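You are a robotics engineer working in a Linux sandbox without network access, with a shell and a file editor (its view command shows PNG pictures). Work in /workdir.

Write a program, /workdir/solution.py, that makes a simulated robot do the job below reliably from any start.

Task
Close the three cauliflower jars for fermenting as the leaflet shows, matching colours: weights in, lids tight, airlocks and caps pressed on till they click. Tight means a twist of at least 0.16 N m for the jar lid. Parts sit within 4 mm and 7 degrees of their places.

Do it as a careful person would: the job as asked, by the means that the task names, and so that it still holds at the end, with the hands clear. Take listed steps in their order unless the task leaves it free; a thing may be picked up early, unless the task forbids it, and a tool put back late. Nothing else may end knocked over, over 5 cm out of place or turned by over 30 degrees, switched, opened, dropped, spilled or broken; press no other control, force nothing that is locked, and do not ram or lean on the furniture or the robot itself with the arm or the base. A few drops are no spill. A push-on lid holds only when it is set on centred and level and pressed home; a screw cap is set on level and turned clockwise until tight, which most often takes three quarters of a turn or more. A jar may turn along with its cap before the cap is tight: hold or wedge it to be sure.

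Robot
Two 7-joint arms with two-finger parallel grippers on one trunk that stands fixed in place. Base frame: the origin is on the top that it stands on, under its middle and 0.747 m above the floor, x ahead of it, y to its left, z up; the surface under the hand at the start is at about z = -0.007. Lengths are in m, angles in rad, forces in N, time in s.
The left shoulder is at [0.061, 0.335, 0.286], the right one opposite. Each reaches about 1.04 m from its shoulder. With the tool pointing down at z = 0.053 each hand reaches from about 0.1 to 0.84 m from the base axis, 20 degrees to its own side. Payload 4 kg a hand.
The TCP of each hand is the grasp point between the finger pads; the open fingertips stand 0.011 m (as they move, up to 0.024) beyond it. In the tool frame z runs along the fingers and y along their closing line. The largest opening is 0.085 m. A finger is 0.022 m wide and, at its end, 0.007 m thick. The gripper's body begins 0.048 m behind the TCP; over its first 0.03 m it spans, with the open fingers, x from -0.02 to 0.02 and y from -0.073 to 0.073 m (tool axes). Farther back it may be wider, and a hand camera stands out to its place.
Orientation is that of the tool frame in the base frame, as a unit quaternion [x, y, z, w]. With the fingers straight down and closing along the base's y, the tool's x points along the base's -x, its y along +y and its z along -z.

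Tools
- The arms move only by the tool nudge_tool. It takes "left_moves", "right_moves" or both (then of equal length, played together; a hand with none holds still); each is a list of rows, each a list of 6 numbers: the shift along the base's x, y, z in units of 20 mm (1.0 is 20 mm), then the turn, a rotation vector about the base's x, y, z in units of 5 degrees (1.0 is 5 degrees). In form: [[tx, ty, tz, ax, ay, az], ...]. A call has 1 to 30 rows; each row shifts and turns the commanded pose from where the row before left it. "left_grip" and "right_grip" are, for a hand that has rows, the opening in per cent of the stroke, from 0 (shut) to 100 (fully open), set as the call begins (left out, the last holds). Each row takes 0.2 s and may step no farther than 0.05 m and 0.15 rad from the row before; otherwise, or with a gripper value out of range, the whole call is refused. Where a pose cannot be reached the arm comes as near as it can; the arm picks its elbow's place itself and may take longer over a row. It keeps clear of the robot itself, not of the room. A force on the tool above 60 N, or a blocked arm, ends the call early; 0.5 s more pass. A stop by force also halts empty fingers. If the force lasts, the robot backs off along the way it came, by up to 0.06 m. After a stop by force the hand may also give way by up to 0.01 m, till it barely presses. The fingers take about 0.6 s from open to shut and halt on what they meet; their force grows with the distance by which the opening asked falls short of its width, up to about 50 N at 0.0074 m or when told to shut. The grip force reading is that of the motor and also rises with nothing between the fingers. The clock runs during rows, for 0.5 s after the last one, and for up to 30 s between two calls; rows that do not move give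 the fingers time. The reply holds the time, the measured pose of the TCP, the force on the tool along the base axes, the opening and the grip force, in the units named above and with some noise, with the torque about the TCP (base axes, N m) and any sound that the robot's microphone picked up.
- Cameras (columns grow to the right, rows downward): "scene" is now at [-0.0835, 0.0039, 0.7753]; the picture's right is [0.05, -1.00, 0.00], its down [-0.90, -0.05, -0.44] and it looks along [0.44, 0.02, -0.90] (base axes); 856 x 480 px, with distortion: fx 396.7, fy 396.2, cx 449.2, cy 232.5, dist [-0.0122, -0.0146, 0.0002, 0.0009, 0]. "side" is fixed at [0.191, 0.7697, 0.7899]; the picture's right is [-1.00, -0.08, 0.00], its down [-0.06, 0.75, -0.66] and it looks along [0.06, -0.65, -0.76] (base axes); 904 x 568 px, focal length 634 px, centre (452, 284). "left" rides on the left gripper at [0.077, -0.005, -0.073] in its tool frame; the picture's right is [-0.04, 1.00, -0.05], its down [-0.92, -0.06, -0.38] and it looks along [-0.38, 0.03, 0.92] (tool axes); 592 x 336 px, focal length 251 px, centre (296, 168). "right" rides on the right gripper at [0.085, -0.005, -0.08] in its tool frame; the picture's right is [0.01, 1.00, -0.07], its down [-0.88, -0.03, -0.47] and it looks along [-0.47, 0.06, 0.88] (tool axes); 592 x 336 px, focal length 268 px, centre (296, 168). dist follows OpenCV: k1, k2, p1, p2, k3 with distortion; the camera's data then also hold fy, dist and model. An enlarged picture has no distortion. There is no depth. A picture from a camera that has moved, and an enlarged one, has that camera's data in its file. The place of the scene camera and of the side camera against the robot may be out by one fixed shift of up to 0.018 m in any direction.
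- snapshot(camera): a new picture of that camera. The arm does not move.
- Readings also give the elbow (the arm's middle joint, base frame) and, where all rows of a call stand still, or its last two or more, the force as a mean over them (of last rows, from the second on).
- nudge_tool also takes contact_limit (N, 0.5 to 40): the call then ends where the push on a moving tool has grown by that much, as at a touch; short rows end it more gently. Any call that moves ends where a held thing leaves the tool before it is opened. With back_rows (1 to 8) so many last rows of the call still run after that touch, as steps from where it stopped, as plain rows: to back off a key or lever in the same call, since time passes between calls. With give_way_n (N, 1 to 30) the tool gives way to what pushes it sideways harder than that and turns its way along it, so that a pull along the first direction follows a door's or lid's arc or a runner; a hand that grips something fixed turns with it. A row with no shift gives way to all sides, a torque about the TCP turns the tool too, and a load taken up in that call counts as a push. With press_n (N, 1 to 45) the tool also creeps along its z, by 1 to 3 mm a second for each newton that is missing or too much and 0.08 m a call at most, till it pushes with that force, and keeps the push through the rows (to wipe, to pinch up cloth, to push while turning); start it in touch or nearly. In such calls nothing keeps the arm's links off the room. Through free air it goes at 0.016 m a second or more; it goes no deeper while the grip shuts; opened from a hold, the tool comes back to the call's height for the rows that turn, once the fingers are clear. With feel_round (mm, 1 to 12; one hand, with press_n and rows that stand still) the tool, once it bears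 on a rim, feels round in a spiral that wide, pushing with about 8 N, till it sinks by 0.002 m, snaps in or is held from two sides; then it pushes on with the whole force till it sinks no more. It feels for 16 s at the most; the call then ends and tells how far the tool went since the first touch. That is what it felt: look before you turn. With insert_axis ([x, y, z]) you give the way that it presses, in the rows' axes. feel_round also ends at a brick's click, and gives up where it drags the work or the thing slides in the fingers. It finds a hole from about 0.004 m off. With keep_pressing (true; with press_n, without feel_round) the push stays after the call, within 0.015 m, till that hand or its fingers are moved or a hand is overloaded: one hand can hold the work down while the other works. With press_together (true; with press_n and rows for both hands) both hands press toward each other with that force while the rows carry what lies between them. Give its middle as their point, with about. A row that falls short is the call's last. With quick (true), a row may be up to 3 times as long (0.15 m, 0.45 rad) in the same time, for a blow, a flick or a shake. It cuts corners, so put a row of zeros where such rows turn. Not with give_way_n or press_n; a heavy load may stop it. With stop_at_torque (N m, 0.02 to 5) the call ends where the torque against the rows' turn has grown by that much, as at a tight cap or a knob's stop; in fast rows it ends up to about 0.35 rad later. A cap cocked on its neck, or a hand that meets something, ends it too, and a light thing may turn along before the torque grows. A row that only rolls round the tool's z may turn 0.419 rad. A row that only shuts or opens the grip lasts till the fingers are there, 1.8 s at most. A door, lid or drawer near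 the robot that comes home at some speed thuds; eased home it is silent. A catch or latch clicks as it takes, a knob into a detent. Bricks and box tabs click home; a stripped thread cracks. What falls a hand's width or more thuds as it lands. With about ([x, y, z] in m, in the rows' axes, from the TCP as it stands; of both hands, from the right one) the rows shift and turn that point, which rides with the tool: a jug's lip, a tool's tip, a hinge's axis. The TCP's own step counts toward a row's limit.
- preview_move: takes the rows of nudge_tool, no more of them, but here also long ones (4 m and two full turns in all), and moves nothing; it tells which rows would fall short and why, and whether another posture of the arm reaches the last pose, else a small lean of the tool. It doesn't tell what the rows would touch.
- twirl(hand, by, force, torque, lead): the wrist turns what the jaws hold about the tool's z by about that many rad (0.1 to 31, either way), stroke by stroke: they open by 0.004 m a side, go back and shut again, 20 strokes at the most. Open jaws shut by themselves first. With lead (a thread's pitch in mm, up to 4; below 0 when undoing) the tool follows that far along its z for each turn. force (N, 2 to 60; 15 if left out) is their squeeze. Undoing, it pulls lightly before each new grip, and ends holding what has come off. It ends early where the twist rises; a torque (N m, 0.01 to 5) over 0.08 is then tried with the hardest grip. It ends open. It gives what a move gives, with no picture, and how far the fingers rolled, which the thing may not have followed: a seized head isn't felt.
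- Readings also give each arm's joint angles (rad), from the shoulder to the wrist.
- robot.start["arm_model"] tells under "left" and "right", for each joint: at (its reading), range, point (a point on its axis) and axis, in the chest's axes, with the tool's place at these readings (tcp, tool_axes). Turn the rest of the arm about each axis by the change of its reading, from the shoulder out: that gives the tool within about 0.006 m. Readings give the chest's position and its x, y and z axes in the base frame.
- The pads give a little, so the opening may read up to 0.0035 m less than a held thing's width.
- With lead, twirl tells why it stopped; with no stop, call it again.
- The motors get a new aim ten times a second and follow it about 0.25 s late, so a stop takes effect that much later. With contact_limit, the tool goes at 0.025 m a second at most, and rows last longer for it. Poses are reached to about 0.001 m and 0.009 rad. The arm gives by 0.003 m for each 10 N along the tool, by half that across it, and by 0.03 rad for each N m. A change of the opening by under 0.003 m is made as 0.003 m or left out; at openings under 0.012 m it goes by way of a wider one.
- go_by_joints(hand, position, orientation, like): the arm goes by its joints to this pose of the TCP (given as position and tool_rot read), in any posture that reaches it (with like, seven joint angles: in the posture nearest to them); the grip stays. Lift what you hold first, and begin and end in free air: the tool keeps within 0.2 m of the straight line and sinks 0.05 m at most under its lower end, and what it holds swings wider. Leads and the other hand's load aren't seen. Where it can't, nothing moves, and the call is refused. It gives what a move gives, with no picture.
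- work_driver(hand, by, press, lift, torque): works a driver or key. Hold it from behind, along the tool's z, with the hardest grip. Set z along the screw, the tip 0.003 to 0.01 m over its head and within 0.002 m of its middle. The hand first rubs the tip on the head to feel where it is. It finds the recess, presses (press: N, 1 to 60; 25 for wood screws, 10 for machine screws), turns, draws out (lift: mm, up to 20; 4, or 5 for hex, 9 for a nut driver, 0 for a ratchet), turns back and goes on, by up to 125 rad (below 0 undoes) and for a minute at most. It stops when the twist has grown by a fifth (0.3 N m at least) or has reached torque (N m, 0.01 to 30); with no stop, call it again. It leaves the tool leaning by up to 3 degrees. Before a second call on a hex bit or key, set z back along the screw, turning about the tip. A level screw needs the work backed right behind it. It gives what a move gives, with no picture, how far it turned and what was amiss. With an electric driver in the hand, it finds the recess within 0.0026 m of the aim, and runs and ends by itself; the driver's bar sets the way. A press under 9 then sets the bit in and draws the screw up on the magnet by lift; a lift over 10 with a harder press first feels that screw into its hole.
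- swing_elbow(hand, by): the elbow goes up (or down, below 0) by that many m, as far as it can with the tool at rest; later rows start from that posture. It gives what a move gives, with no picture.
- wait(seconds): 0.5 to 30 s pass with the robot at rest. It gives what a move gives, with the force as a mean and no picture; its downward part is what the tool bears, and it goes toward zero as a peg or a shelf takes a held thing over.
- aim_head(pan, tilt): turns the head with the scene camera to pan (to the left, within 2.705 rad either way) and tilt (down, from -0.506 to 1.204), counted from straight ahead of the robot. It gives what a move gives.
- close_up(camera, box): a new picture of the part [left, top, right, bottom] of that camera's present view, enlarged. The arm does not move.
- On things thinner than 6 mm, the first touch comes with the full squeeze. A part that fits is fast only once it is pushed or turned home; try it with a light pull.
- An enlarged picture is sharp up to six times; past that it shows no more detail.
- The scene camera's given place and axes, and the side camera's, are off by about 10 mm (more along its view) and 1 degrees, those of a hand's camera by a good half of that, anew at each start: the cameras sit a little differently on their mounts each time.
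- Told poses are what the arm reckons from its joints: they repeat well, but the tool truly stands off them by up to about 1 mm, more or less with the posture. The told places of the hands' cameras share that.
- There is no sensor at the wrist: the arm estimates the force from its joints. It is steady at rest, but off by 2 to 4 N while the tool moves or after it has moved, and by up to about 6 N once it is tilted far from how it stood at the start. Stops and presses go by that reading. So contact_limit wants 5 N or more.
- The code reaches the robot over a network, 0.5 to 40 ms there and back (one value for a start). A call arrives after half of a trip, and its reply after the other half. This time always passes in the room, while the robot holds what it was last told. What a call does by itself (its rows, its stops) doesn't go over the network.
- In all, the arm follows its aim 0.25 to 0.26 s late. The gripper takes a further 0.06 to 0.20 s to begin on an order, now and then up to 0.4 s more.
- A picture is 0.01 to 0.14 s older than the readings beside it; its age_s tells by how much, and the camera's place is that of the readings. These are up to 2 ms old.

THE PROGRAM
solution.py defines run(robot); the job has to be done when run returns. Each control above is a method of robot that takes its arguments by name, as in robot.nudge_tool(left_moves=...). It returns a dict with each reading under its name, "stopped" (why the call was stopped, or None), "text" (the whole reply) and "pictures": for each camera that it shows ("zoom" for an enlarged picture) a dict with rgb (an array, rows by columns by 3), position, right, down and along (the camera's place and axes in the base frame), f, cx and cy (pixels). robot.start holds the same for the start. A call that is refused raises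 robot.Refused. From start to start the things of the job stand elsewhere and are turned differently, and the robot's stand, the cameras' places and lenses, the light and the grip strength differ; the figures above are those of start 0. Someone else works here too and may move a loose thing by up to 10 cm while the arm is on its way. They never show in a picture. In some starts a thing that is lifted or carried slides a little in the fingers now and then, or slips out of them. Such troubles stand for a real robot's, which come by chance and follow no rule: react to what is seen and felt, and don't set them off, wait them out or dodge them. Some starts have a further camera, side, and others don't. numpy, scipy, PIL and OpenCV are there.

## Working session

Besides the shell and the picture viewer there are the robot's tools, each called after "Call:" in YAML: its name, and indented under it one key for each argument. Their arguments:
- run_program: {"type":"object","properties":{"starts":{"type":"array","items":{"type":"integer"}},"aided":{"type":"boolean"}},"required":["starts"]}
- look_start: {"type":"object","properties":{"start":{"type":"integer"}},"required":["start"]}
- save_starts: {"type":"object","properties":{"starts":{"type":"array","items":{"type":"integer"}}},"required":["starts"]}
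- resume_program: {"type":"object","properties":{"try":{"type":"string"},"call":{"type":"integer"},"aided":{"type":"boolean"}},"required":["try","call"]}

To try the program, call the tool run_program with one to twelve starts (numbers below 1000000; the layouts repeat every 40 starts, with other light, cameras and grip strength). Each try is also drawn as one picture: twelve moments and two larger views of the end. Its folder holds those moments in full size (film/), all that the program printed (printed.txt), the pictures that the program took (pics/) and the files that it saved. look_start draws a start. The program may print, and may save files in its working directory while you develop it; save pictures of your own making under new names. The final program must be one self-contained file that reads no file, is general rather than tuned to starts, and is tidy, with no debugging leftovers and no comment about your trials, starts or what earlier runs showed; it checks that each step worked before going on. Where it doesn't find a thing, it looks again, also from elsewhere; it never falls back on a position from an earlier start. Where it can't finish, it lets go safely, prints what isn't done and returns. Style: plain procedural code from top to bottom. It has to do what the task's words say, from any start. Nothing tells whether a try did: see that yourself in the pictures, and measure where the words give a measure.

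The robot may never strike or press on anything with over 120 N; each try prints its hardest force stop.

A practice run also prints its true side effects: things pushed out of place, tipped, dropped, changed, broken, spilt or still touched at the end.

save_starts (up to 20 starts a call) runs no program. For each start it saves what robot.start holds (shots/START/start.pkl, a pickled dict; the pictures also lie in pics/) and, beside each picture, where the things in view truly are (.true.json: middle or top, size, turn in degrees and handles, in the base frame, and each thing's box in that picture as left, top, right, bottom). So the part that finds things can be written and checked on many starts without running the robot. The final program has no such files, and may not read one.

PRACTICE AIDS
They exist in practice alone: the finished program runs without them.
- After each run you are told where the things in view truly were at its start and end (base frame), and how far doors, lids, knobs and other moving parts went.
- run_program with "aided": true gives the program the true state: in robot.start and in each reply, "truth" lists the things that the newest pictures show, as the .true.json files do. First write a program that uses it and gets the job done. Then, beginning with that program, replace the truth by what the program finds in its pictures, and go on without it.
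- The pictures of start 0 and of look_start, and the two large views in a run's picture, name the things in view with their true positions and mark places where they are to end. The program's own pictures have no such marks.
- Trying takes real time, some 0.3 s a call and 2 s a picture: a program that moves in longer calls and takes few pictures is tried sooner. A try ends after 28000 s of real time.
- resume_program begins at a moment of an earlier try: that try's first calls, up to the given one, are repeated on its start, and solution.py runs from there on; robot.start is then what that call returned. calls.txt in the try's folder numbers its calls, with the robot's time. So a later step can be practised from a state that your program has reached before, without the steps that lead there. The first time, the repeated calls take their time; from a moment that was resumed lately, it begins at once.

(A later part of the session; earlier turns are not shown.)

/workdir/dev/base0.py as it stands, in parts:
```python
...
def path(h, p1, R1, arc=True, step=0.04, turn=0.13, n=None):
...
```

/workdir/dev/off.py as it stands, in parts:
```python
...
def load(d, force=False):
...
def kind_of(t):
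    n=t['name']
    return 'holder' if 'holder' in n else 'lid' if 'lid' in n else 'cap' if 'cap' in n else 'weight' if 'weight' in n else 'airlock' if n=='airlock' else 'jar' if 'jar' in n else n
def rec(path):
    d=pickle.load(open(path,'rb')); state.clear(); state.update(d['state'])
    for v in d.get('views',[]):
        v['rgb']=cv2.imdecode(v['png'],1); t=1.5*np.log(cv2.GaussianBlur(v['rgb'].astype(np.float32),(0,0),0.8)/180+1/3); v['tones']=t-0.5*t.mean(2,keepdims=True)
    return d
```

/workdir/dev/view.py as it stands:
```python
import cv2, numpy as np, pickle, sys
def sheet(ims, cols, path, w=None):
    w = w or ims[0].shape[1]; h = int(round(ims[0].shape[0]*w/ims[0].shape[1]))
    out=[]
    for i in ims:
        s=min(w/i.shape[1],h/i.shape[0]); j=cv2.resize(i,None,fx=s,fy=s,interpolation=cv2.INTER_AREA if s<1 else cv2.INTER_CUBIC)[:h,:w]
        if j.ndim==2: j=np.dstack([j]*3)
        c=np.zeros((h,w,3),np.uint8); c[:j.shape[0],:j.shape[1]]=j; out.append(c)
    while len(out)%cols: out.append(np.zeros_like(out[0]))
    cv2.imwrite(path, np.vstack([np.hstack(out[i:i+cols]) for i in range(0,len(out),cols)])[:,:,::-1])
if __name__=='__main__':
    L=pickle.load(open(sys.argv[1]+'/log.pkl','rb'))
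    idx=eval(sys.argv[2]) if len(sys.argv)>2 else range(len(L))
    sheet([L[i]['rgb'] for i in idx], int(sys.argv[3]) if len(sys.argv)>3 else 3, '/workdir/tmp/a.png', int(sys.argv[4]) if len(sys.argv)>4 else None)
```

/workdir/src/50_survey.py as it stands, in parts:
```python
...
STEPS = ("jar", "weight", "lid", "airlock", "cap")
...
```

```bash
cd /workdir; ls runs | tail -40; ls dev; cat dev/off.py dev/ed.py dev/show.py dev/dig.py; cat runs/016_start11/out.txt | head -60
```

```text
008_start1
009_start1
010_start0
010_start10
010_start13
010_start14
010_start16
010_start19
010_start2
010_start5
010_start6
010_start9
011_start1
011_start11
011_start12
011_start15
011_start17
011_start18
011_start3
011_start4
011_start7
011_start8
012_start10
012_start4
013_start10
014_start0
014_start1
014_start10
014_start15
014_start2
014_start3
015_start0
016_start11
016_start12
016_start4
016_start5
016_start6
016_start7
016_start8
016_start9
ba0.py
base0.py
dig.py
ed.py
join.py
meas.py
meas2.py
off.py
show.py
t1.py
t10.py
t11.py
t12.py
t13.py
t14.py
t15.py
t16.py
t2.py
t3.py
t4.py
t5.py
t6.py
t7.py
t8.py
t9.py
trace.py
view.py
x_probe.py
import sys, glob, pickle, time, os, numpy as np
sys.path.insert(0,'/workdir/dev')
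from view import sheet
np.set_printoptions(precision=4, suppress=True, linewidth=200)
for f in sorted(glob.glob('/workdir/src/[0-8]*.py')): exec(compile(open(f).read(),f,'exec'))
def load(d, force=False):
    L=pickle.load(open(d+'/log.pkl','rb'))
    state.clear(); state['mount']={h:np.zeros(6) for h in SIDE}
    V=[make_view(p,p['cam'],p['tcp'],p['tool'],p.get('width',0.085)) for p in L if p['cam'] in SIDE]
    for v,p in zip(V,[p for p in L if p['cam'] in SIDE]): v['tag']=p['tag']; v['truth']=p.get('truth')
    if os.path.exists(d+'/cal.pkl') and not force:
        state['mount'],cloud=pickle.load(open(d+'/cal.pkl','rb'))
        for v in V: correct(v)
    else:
        cloud=calibrate([v for v in V if v['tag'] in ('ring','down','cal')][:22]); pickle.dump((state['mount'],cloud),open(d+'/cal.pkl','wb'))
        for v in V: correct(v)
    T={}
    for p in L:
        for t in (p.get('truth0') or [])+(p.get('truth') or []): T[(t['name'],tuple(t['centre']))]=t
    return V,cloud,list(T.values())
def ortho(v,c,ex,ey,w,h,res):
    a,b=np.meshgrid((np.arange(int(w/res))-int(w/res)//2)*res,-(np.arange(int(h/res))-int(h/res)//2)*res)
    X=np.array(c)+a[...,None]*np.array(ex)+b[...,None]*np.array(ey)
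    uv=project(v,X); im=sample(v['rgb'],uv); im[~inside(v,uv,0)]=0
    return im
def grid(im,res,g=0.01):
    h,w=im.shape[:2]; a,b=np.meshgrid((np.arange(w)-w//2)*res,(np.arange(h)-h//2)*res); im=im.copy()
    m=(np.abs((a+g/2)%g-g/2)<res/2)|(np.abs((b+g/2)%g-g/2)<res/2); im[m]=im[m]*0.7+np.array([0,0,70]); m=(np.abs(a)<res/2)|(np.abs(b)<res/2); im[m]=(0,255,255); return im
RUNS=sorted(glob.glob('/workdir/runs/01[01]_start*'),key=lambda d:int(d.split('start')[1]))
def draw(v,things,others=(),scale=1,crop=None,size=None):
    im=v['rgb']; off=np.zeros(2)
    if crop is not None:
        c=project(v,np.array(crop)); h=size*v['f']/((np.array(crop)-v['o'])@v['R'][:,2])/2; scale=225/h; off=c-h
        im=cv2.warpAffine(im,np.array([[scale,0,-off[0]*scale],[0,scale,-off[1]*scale]]),(450,450),flags=cv2.INTER_CUBIC)
    else: im=cv2.warpAffine(im,np.array([[scale,0,0],[0,scale,0.]]),(int(im.shape[1]*scale),int(im.shape[0]*scale)),flags=cv2.INTER_CUBIC)
    for t in things:
        P,_=edges(t,v['o'],list(others)+v['cover'])
        for q in (project(v,P)-off)*scale:
            if np.abs(q).max()<1e4: cv2.circle(im,(int(q[0]*8),int(q[1]*8)),7,(0,255,255),-1,cv2.LINE_AA,3)
    return im
def kind_of(t):
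    n=t['name']
    return 'holder' if 'holder' in n else 'lid' if 'lid' in n else 'cap' if 'cap' in n else 'weight' if 'weight' in n else 'airlock' if n=='airlock' else 'jar' if 'jar' in n else n
def rec(path):
    d=pickle.load(open(path,'rb')); state.clear(); state.update(d['state'])
    for v in d.get('views',[]):
        v['rgb']=cv2.imdecode(v['png'],1); t=1.5*np.log(cv2.GaussianBlur(v['rgb'].astype(np.float32),(0,0),0.8)/180+1/3); v['tones']=t-0.5*t.mean(2,keepdims=True)
    return d
def sub(path, old, new, n=1):
    path='/workdir/src/'+path if '/' not in path else path
    s=open(path).read(); assert s.count(old)>=1,(path,old); open(path,'w').write(s.replace(old,new) if n==0 else s.replace(old,new,n))
def redef(path, name, new):
    """replace a top-level function"""
    import re
    path='/workdir/src/'+path; s=open(path).read(); a=s.index('def %s('%name)
    m=re.search(r'\n\n\n(?=\S)',s[a:]); b=a+m.start()+1 if m else len(s)
    open(path,'w').write(s[:a]+new.strip('\n')+'\n'+s[b:] if new else s[:a]+s[b:].lstrip('\n'))
import sys; sys.path.insert(0,'/workdir/dev')
from off import *
ims=[]
for n in sys.argv[1:]:
    if 'start' in n: run=n; continue
    raw=n.endswith('r'); before=n.endswith('b'); n=n.rstrip('rb')
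    for p in sorted(glob.glob('/workdir/runs/%s/v%04d_*.pkl'%(run,int(n)))):
        d=rec(p)
        for v in d.get('views',[]):
            t=d.get('thing') if before else d.get('fit') or d.get('thing')
            ims.append(v['rgb'] if raw else draw(v,[t] if t else state['things'],d.get('others',[])))
sheet(ims,min(len(ims),3 if len(ims)>4 else 2),'/workdir/tmp/a.png',560 if len(ims)>4 else 700)
import sys,glob,re,numpy as np
M={}
for d in sorted(glob.glob('/workdir/runs/%s*'%sys.argv[1]),key=lambda d:int(d.split('start')[1])):
    print('==',d[14:]); part=''; tw=[]; sn=[]
    for l in open(d+'/out.txt'):
        l=re.sub(r' +',' ',l.rstrip()); show=False
        if ' PART ' in l: part=' '.join(l.split()[3:5]); continue
        m=re.search(r'(check|hold) (\w+) d \[(.*?)\](?: \[(.*?)\])? m([\d.-]+) t(\d+)(?:/(\d+) e\[(.*?)\])?',l)
        if m:
            f=lambda s:np.array((s or '0 0 0').split(),float)
            M.setdefault(m[1]+' '+m[2],[]).append((float(m[5]),np.linalg.norm(f(m[8])[:2])))
            show=np.linalg.norm(f(m[8])[:2])>2 or abs(f(m[8])[2])>2.5 or (m[7] and abs(int(m[6])-int(m[7]))>4) or np.linalg.norm(f(m[3]))>3.5 or np.linalg.norm(f(m[4]))>4
        elif 'twirl' in l and 'torque asked' in l: tw.append(round(float(re.search(r'rolled: (\S+)',l)[1]),1))
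        elif re.search(r'nudge_tool \w+ \d\d \[',l) and 'stopped' not in l:
            if 'snap' in l: sn.append(int(l.split()[4]))
        elif ' grasp ' in l: show='to move' in l or float(re.search(r'cost (\S+)',l)[1])>3
        elif ' found ' in l: show=not l.endswith('missing []') and 'found 12 ' not in l
        else: show=True
        if show and not (len(sys.argv)>2 and re.search(sys.argv[2],part+l)): print(' ',part,l[:210])
    print('  twirl',tw,'snap',sn)
for k,v in sorted(M.items()):
    v=np.array(v); print(k,len(v),'match',np.sort(v[:,0])[[0,min(1,len(v)-1),min(2,len(v)-1),len(v)//2]],'err',np.sort(v[:,1])[[len(v)//2,-min(2,len(v)),-1]].round(1))
  63  137.9    found 12 missing [('airlock', ['yellow', 'purple', 'red'])]
  63  137.9    found airlock red m0.67 t2/0 e[ 0.2  0.9 -0.4]; airlock yellow m0.61 t91/90 e[ 0.3 -0.2  0.6]; airlock purple m0.42 t90/90 e[-0.4  1.3  0.2]; missing []
  63  137.9 PART jar yellow cpu 28
  63  137.9    grasp left upright at [350.8 171.8  78.3] lean 0 open 0.074 cost 0.0 cpu 0.0
  66  169.0    check jar d [ 0.3 -0.5  0. ] m0.69 t0/0 e[ 0.1 -0.7  0.9]
  74  181.1    hold jar d [ 0.4 -0.1  0. ] [-0.   0.1 -0. ] m0.55 t0/0 e[-0.2 -0.4  0.2] w 0.0579
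  75  181.1    check holder d [ 0.1 -0.7  0. ] m0.93 t0/0 e[ 0.5 -0.5  0.9]
  82  190.5 PART jar purple cpu 28
  82  190.5    grasp left upright at [435.  276.3  78.3] lean 0 open 0.074 cost 0.1 cpu 0.0
  86  196.7    check jar d [ 0.5 -1.   0. ] m0.74 t0/0 e[ 0.4 -0.7  0.9]
  94  208.7    hold jar d [ 0.2  0.1 -0.1] [ 0.   0.1 -0. ] m0.57 t0/0 e[-0.5 -0.5  0.5] w 0.0579
  95  208.7    check holder d [-0.2  0.4  0. ] m0.94 t0/0 e[ 0.2 -0.1  0.9]
 101  217.5 PART jar red cpu 29
 101  217.5    grasp left upright at [429.3 359.1  78.3] lean 0 open 0.074 cost 0.1 cpu 0.0
 105  225.1    check jar d [ 1.5 -0.3  0. ] m0.66 t0/0 e[ 0.8 -0.2  0.9]
 110  233.7       nudge_tool left  [430.8 359.2 222.4] F [0.5 0.5 0. ] w 0.0492  heard: thud
 111  234.3       go_by_joints left  [430.3 359.1 222.4] F [ 0.8 -0.1 -0.1] w 0.0 stopped (left hand): the held thing left the tool; the commanded pose is now the measured one stopped (left hand): the held thing left the tool; the commanded pose is now the measured one
 111  234.3 TROUBLE jar red stopped (left hand): the held thing left the tool; the commanded pose is now the measured one ['fit_part', 'set_on', 'travel', 'go_to']
 124  261.4    found missing [('jar', ['red'])]
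 136  284.8    found missing [('jar', ['red'])]
 148  310.1    found missing [('jar', ['red'])]
 161  349.5    found missing [('jar', ['red'])]
 161  349.5 PART jar red cpu 48
 161  349.5 END cpu 48
```

```bash
cd /workdir && ls runs/016_start11 runs/016_start11/film; sed -n 70,110p runs/016_start11/all.txt
```

```text
runs/016_start11:
all.txt
calls.txt
film
film.png
out.txt
pics
printed.txt
solution.py
v0063_part.pkl
v0063_survey.pkl
v0066_check.pkl
v0074_hold.pkl
v0075_check.pkl
v0082_part.pkl
v0086_check.pkl
v0094_hold.pkl
v0095_check.pkl
v0101_part.pkl
v0105_check.pkl
v0124_survey.pkl
v0136_survey.pkl
v0148_survey.pkl
v0161_part.pkl
v0161_survey.pkl

runs/016_start11/film:
00_0s.png
01_20s.png
02_32s.png
03_61s.png
04_82s.png
05_117s.png
06_138s.png
07_189s.png
08_230s.png
09_272s.png
10_309s.png
11_350s.png
96 210.0 nudge left [-28.3  -9.6 -31.5  -0.1  -0.2  -0.2] {} -> [321.8   3.3 114.3] F [ 1.2 -0.2 -3.6] w 0.0579 j3 -0.03 
97 210.7 nudge left [-0.1  0.8 -0.2 -0.2 -0.1 -0.2] {} -> [321.2   4.3 114.5] F [ 1.  -0.2 -4.3] w 0.0579 j3 -0.03 
98 211.6 nudge left [ 0.5 -0.2 -0.4  0.1  0.4  0.4] {} -> [321.6   4.  114.3] F [ 1.5  0.8 -4.5] w 0.0579 j3 -0.01 
99 215.8 nudge left [  0.1   0.1 -38.2  -0.1  -0.2  -0.2] {'contact_limit': 7} -> [321.6   3.7  84.5] F [ 1.2  0.5 -3.1] w 0.0579 j3 -0.019 stopped in row 19 (left hand): the force on the tool changed by as much as was asked; the commanded pose now lies on the row's line, as far along as the tool got
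100 216.8 nudge left [0. 0. 0. 0. 0. 0.] {'left_grip': 82.23529411764706} -> [321.7   3.6  84.5] F [ 0.3 -0.2 -0.4] w 0.0705 j3 -0.019 
101 217.5 nudge left [-0.1  0.1 30.   0.   0.   0. ] {} -> [321.6   4.8 114.5] F [1.3 0.5 0.2] w 0.0705 j3 -0.028 
102 218.4 nudge left [ 0.  0. 52.  0.  0.  0.] {} -> [321.1   3.9 166.7] F [-0.1  0.  -1. ] w 0.0705 j3 -0.044 
103 223.9 go_by left [0. 0. 0. 0. 0. 0.] {} -> [429.1 359.2 166.2] F [ 0.3 -0.2 -0.1] w 0.0705 j3 0.03 
104 225.1 nudge left [  0.2  -0.1 -17.9   0.1  -0.   -0.2] {'left_grip': 87.05882352941177} -> [429.7 359.3 148.5] F [ 1.4 -1.4 -0.1] w 0.0744 j3 0.026 
106 225.9 nudge left [ 1.1 -0.5  0.   0.1 -0.  -0.6] {} -> [431.2 358.6 149. ] F [ 0.5 -0.1 -0.5] w 0.0744 j3 0.028 
107 230.0 nudge left [ -0.4   0.2 -70.7  -0.4  -0.2  -0.1] {'contact_limit': 7} -> [430.4 358.3  77.7] F [ 0.4  0.6 -0.7] w 0.0744 j3 0.016 
108 230.8 nudge left [ 0.4  0.5  0.6  0.2 -0.1 -0.1] {} -> [431.2 358.6  78.8] F [ 1.  -1.   0.4] w 0.0744 j3 0.019 
109 232.4 nudge left [0. 0. 0. 0. 0. 0.] {'left_grip': 0.0} -> [431.1 359.   78.8] F [0.6 0.9 1.1] w 0.0579 j3 0.016 
110 233.7 nudge left [  0.    0.  141.8   0.    0.    0. ] {} -> [430.8 359.2 222.4] F [0.5 0.5 0. ] w 0.0492 j3 0.017 
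111 234.3 go_by left [0. 0. 0. 0. 0. 0.] {} -> [430.3 359.1 222.4] F [ 0.8 -0.1 -0.1] w 0.0 j3 0.017 stopped (left hand): the held thing left the tool; the commanded pose is now the measured one
112 235.6 nudge left [ 0.   0.  89.6  0.   0.   0. ] {} -> [430.3 358.9 311.1] F [-0.3  1.  -0.3] w 0.0 j3 0.019 
113 242.2 go_by left [0. 0. 0. 0. 0. 0.] {} -> [399.9 358.8 311.5] F [-0.4 -1.2 -1.5] w 0.0 j3 -0.073 
114 243.4 nudge left [  0.1   0.1 -11.5  -0.1  -0.2  -0.2] {'left_grip': 99.99999999999999} -> [400.1 358.9 300.2] F [1.1 1.7 0. ] w 0.0852 j3 -0.073 
116 248.7 go_by left [0. 0. 0. 0. 0. 0.] {} -> [400.1 358.8 299.6] F [2.1 0.  0.5] w 0.0852 j3 0.031 
117 249.4 nudge left [-0.1  0.1  0.4 -0.  -0.1 -0. ] {'left_grip': 99.99999999999999} -> [400.  358.6 300.8] F [1.5 0.6 0.3] w 0.0852 j3 0.031 
119 254.7 go_by left [0. 0. 0. 0. 0. 0.] {} -> [400.  358.5 299.8] F [ 0.9 -1.5 -0.6] w 0.0852 j3 0.028 
120 255.4 nudge left [ 0.   0.4  0.2 -0.1 -0.  -0. ] {'left_grip': 99.99999999999999} -> [400.  358.5 299.8] F [ 0.9 -1.5 -0.7] w 0.0852 j3 0.028 
122 260.7 go_by left [0. 0. 0. 0. 0. 0.] {} -> [400.2 358.9 299.8] F [ 0.2  0.5 -0.4] w 0.0852 j3 0.021 
123 261.4 nudge left [-0.2  0.   0.2 -0.1  0.  -0. ] {'left_grip': 99.99999999999999} -> [400.2 358.9 299.8] F [ 0.2  0.5 -0.3] w 0.0852 j3 0.021 
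125 266.1 go_by left [0. 0. 0. 0. 0. 0.] {} -> [340.3 329.6 300. ] F [ 0.5  0.6 -1.5] w 0.0852 j3 -0.024 
126 266.8 nudge left [-0.3  0.4  0.   0.   0.   0. ] {'left_grip': 99.99999999999999} -> [339.5 330.6 299.9] F [ 0.6 -0.4 -1.5] w 0.0852 j3 -0.021 
128 272.1 go_by left [0. 0. 0. 0. 0. 0.] {} -> [340.5 329.7 299.7] F [1.2 1.1 0.1] w 0.0852 j3 0.023 
129 272.8 nudge left [-0.5  0.3  0.3  0.  -0.1 -0. ] {'left_grip': 99.99999999999999} -> [339.7 330.2 300.3] F [ 0.2 -0.5 -1.1] w 0.0852 j3 0.024 
131 278.1 go_by left [0. 0. 0. 0. 0. 0.] {} -> [339.8 329.5 299.4] F [ 0.   0.4 -1.7] w 0.0852 j3 0.066 
132 278.8 nudge left [ 0.2  0.5  0.6 -0.1 -0.1  0. ] {'left_grip': 99.99999999999999} -> [340.3 331.2 300.5] F [ 0.7  1.4 -1.3] w 0.0852 j3 0.073 
134 284.0 go_by left [0. 0. 0. 0. 0. 0.] {} -> [339.7 329.9 299.9] F [ 0.7  0.6 -0.4] w 0.0852 j3 0.119 
135 284.8 nudge left [ 0.3  0.1  0.1 -0.2  0.2 -0. ] {'left_grip': 99.99999999999999} -> [339.9 330.  300. ] F [0.2 0.3 0.3] w 0.0852 j3 0.122 
137 291.3 go_by left [0. 0. 0. 0. 0. 0.] {} -> [360.   29.2 299.5] F [ 1.2 -0.2 -0.5] w 0.0852 j3 0.03 
138 292.1 nudge left [ 0.   0.8  0.5 -0.   0.2  0. ] {'left_grip': 99.99999999999999} -> [359.7  30.5 300.8] F [ 0.3 -0.6  0. ] w 0.0852 j3 0.028 
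140 297.4 go_by left [0. 0. 0. 0. 0. 0.] {} -> [360.1  29.5 300.4] F [ 0.2 -0.1 -0.9] w 0.0852 j3 -0.021 
141 298.1 nudge left [-0.1  0.5 -0.4  0.1 -0.1 -0.2] {'left_grip': 99.99999999999999} -> [359.8  30.5 299.4] F [-0.2 -0.5  1.1] w 0.0852 j3 -0.021 
143 303.4 go_by left [0. 0. 0. 0. 0. 0.] {} -> [359.4  30.  299.7] F [ 0.9 -1.   0.1] w 0.0852 j3 0.005 
144 304.1 nudge left [ 0.6  0.   0.3  0.1 -0.   0.1] {'left_grip': 99.99999999999999} -> [360.4  30.6 300.7] F [ 0.3 -0.2 -0.7] w 0.0852 j3 0.005 
146 309.4 go_by left [0. 0. 0. 0. 0. 0.] {} -> [359.9  29.5 299.6] F [0.5 1.2 0.3] w 0.0852 j3 0.019 
147 310.1 nudge left [ 0.1  0.5  0.4  0.   0.2 -0. ] {'left_grip': 99.99999999999999} -> [360.2  30.3 300. ] F [ 1.  -0.7 -1.3] w 0.0852 j3 0.019 
149 323.6 go_by left [0. 0. 0. 0. 0. 0.] {} -> [299.9 429.5 319.9] F [ 0.4  0.3 -1.3] w 0.0852 j3 0.026 
```

View /workdir/runs/016_start11/film.png

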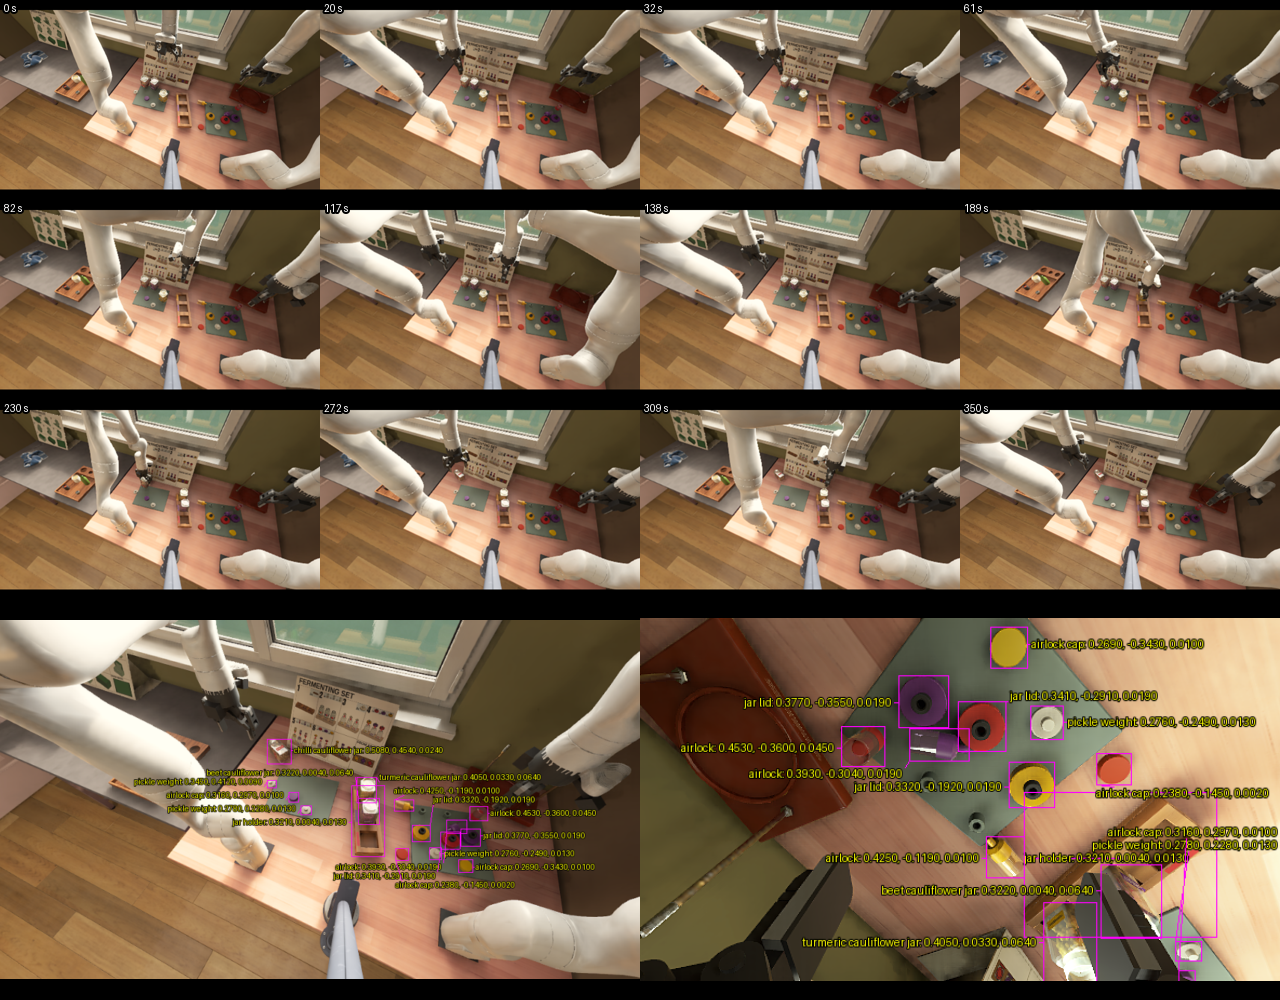

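```bash
cd /workdir && python3 - <<'E'
import sys; sys.path.insert(0,'dev')
from off import *
d=rec('runs/016_start11/v0161_survey.pkl')
for t in d['truth']:
    if 'chilli' in t['name'] or t['name']=='airlock' or kind_of(t) not in STEPS: print(t)
s=pickle.load(open(glob.glob('shots/*/start.pkl')[0],'rb'))
print([j['range'] for j in s['arm_model']['left']['joints']] if 'joints' in s['arm_model']['left'] else s['arm_model']['left'])
E
python3 dev/show.py 016_start11 124r
```

```text
{'name': 'jar holder', 'centre': [0.321, 0.004, 0.013], 'size': [0.27, 0.092, 0.036], 'yaw': -161.0, 'tilt': 0, 'foot_top_z': [-0.005, 0.031]}
{'name': 'chilli cauliflower jar', 'centre': [0.508, 0.454, 0.024], 'size': [0.058, 0.058, 0.11], 'yaw': 150.0, 'tilt': 90, 'foot_top_z': [-0.005, 0.053]}
{'name': 'airlock', 'centre': [0.425, -0.119, 0.01], 'size': [0.031, 0.031, 0.069], 'yaw': -178.0, 'tilt': 90, 'foot_top_z': [-0.008, 0.029]}
{'name': 'airlock', 'centre': [0.393, -0.304, 0.019], 'size': [0.031, 0.031, 0.069], 'yaw': -136.0, 'tilt': 90, 'foot_top_z': [-0.001, 0.039]}
{'name': 'airlock', 'centre': [0.453, -0.36, 0.045], 'size': [0.031, 0.031, 0.069], 'yaw': -80.0, 'tilt': 0, 'foot_top_z': [0.01, 0.079]}
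{'at': [1.97205, -0.66357, 1.28997, 1.6626, 0.636, 1.66731, 2.46004], 'range': [[-3.05433, 3.05433], [-2.19911, 2.19911], [-3.05433, 3.05433], [0.03491, 2.53073], [-3.05433, 3.05433], [-2.04204, 2.04204], [-3.05433, 3.05433]], 'point': [[0.06, 0.33, -0.1283], [0.0649, 0.3279, 0.0], [0.1214, 0.4447, 0.1658], [0.1685, 0.5602, 0.3353], [0.3263, 0.426, 0.3594], [0.4082, 0.3596, 0.3698], [0.4081, 0.3592, 0.2023]], 'axis': [[0.0, 0.0, -1.0], [0.9206, -0.3906, 0.0], [0.2406, 0.567, 0.7878], [0.5508, 0.5886, -0.5918], [0.7738, -0.6258, 0.0978], [0.6289, 0.7775, -0.0008], [0.0005, -0.0015, -1.0]], 'slides': [False, False, False, False, False, False, False], 'tcp': [0.4082, 0.359, 0.0603], 'tool_axes': [[-1.0, -0.0014, -0.0005], [-0.0014, 1.0, -0.0015], [0.0005, -0.0015, -1.0]]}
```

View /workdir/tmp/a.png

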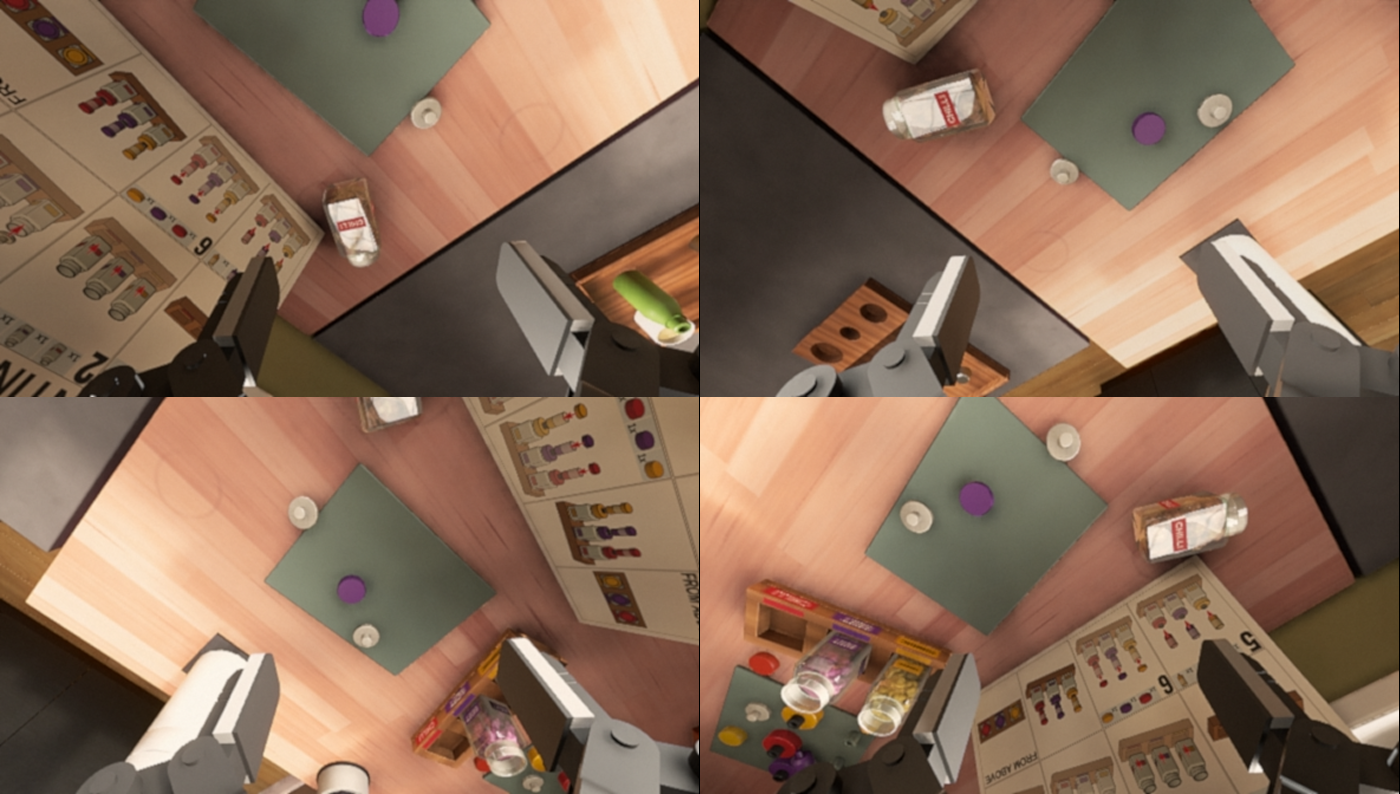

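```bash
cd /workdir && cp -r src tmp/src_016 && cat dev/t13.py | head -40; cat dev/t4.py dev/t5.py; cat dev/t12.py; du -sh runs; df -h . | tail -1
```

```text
__name__='x'; exec(open('/workdir/dev/t12.py').read())
for k in (0,1,2,5,9,18):
    d=RUNS[k]; setup(d)
    for t in things_of('jar'): t.update(seat('jar',t['colour']),jar=t['colour'])
    for t in things_of('weight'):
        hand='left' if t['pos'][1]>0 else 'right'
        try: g=choose_grasp(hand,t,upright_grasps(t))
        except Trouble: print(k,'NONE',t['pos'],t['axes'][:,2]); continue
        if g['cost']<3: continue
        L=np.vstack([hand_dots(round(w,3)) for w in (g['width'],g['open'])]); P=g['pos']+L@g['axes'].T
        print(k,t['pos'],t['axes'][:,2],g['axes'][:,2],g['axes'][:,0],[(o['kind'],o['pos'],L[distance_to(solids_of([o]),P).argmin()]) for o in standing(t) if distance_to(solids_of([o]),P).min()<0.004])
exec(open('/workdir/dev/off.py').read())
cv2.setNumThreads(1)
for d in RUNS[int(sys.argv[1])::2]:
    V,cloud,T=load(d); state['table']=-0.005; t0=time.time()
    calibrate=lambda v:cloud
    find_all(V)
    pickle.dump((state['things']+state['boards'],T,time.time()-t0,state['leaflet']),open(d+'/found.pkl','wb'))
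exec(open('/workdir/dev/off.py').read())
np.set_printoptions(precision=2)
R=[]
for d in RUNS:
    known,T,t1,t2=pickle.load(open(d+'/found.pkl','rb'))
    for x in T:
        if kind_of(x) not in BODIES: continue
        c=[(norm(np.array(x['centre'])-middle_of(t)),t) for t in known if kind_of(x)==t['kind']]
        e,t=min(c,key=lambda a:a[0]) if c else (1,None)
        if e>0.005: print('MISS',d,x['name'],x['centre'],x['tilt'],round(e,3))
        else:
            R.append((d,t,e,x))
            if t['kind']=='jar' and {'tur':'yellow','bee':'purple','chi':'red'}[x['name'][:3]]!=t['colour']: print('COLOUR',d)
    R+=[(d,t,0,None) for t in known if t['kind'] not in ENOUGH or t['kind']=='stands']
print('time',t1)
for kind in BODIES:
    G=[r for r in R if r[1]['kind']==kind]
    print(kind,len(G),'match',np.sort([r[1]['match'] for r in G])[[0,1,2,3,len(G)//2,-1]])
    if G[0][3] is None: continue
    E=np.array([middle_of(r[1])-r[3]['centre'] for r in G])*1000
    print('   err',E.mean(0),E.std(0),np.abs(E).max(0),'tilt err',np.sort([abs(np.degrees(slant(r[1]['axes'][:,2]))-r[3]['tilt']) for r in G])[[len(G)//2,-5,-2,-1]])
    if kind=='jar': print('  yaw',np.sort([abs(wrap(np.degrees(heading(r[1]['axes'][:,0]))-r[3]['yaw'],90)) for r in G])[-12:])
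for k in ('stands','small board','large board'): print(k,[(round(r[1]['pos'][1]*100),round(np.degrees(heading(r[1]['axes'][:,1])))) for r in R if r[1]['kind']==k])
for d in RUNS:
    print(d[-7:],*[np.mean([middle_of(r[1])-r[3]['centre'] for r in R if r[0]==d and r[3] and r[1]['pos'][1]*s>0.13],0).round(4)*1000 for s in (1,-1)],end=' |')
exec(open('/workdir/dev/off.py').read())
np.set_printoptions(precision=3)
def setup(d):
    known,T,_,leaflet=pickle.load(open(d+'/found.pkl','rb'))
    state.clear(); state.update(things=[t for t in known if 'board' not in t['kind']],boards=[t for t in known if 'board' in t['kind']],leaflet=leaflet,now={h+'_joint angles':[0]*7 for h in SIDE},
      camera={h:{'offset':np.array([0.08,-0.005,-0.076])} for h in SIDE}); state['table']=things_of('holder')[0]['pos'][2]
def gap(g,t):
    P=g['pos']+np.vstack([hand_dots(round(w,3)) for w in (g['width'],g['open'])])@g['axes'].T
    return distance_to(solids_of(standing(t)),P).min()*1000
if __name__=='__main__':
  for d in RUNS:
    setup(d); out=[]
    for kind,colour in itertools.product(STEPS,COLOURS):
        c=[t for t in things_of(kind) if t['colour'] in (colour,None) and not t.get('jar')]
        if not c: continue
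        t=c[0]; hand='left' if t['pos'][1]>0 else 'right'; t0=time.time()
        try:
            g=choose_grasp(hand,t,upright_grasps(t) if slant(t['axes'][:,2])<0.8 else lying_grasps(t))
            if g['cost']>2.0: out.append('%s-%s %s c%.1f gap%.1f lean%.0f (%.1fs)'%(kind,colour[0],g['way'],g['cost'],gap(g,t),np.degrees(slant(-g['axes'][:,2])),time.time()-t0))
        except Trouble: out.append('%s-%s NONE'%(kind,colour))
        t.update(seat(kind,colour),jar=colour,colour=t['colour'])
    print(d[-7:],' | '.join(out))
1.6G	runs
/dev/vda        252G  3.2G   79G   4% /
```

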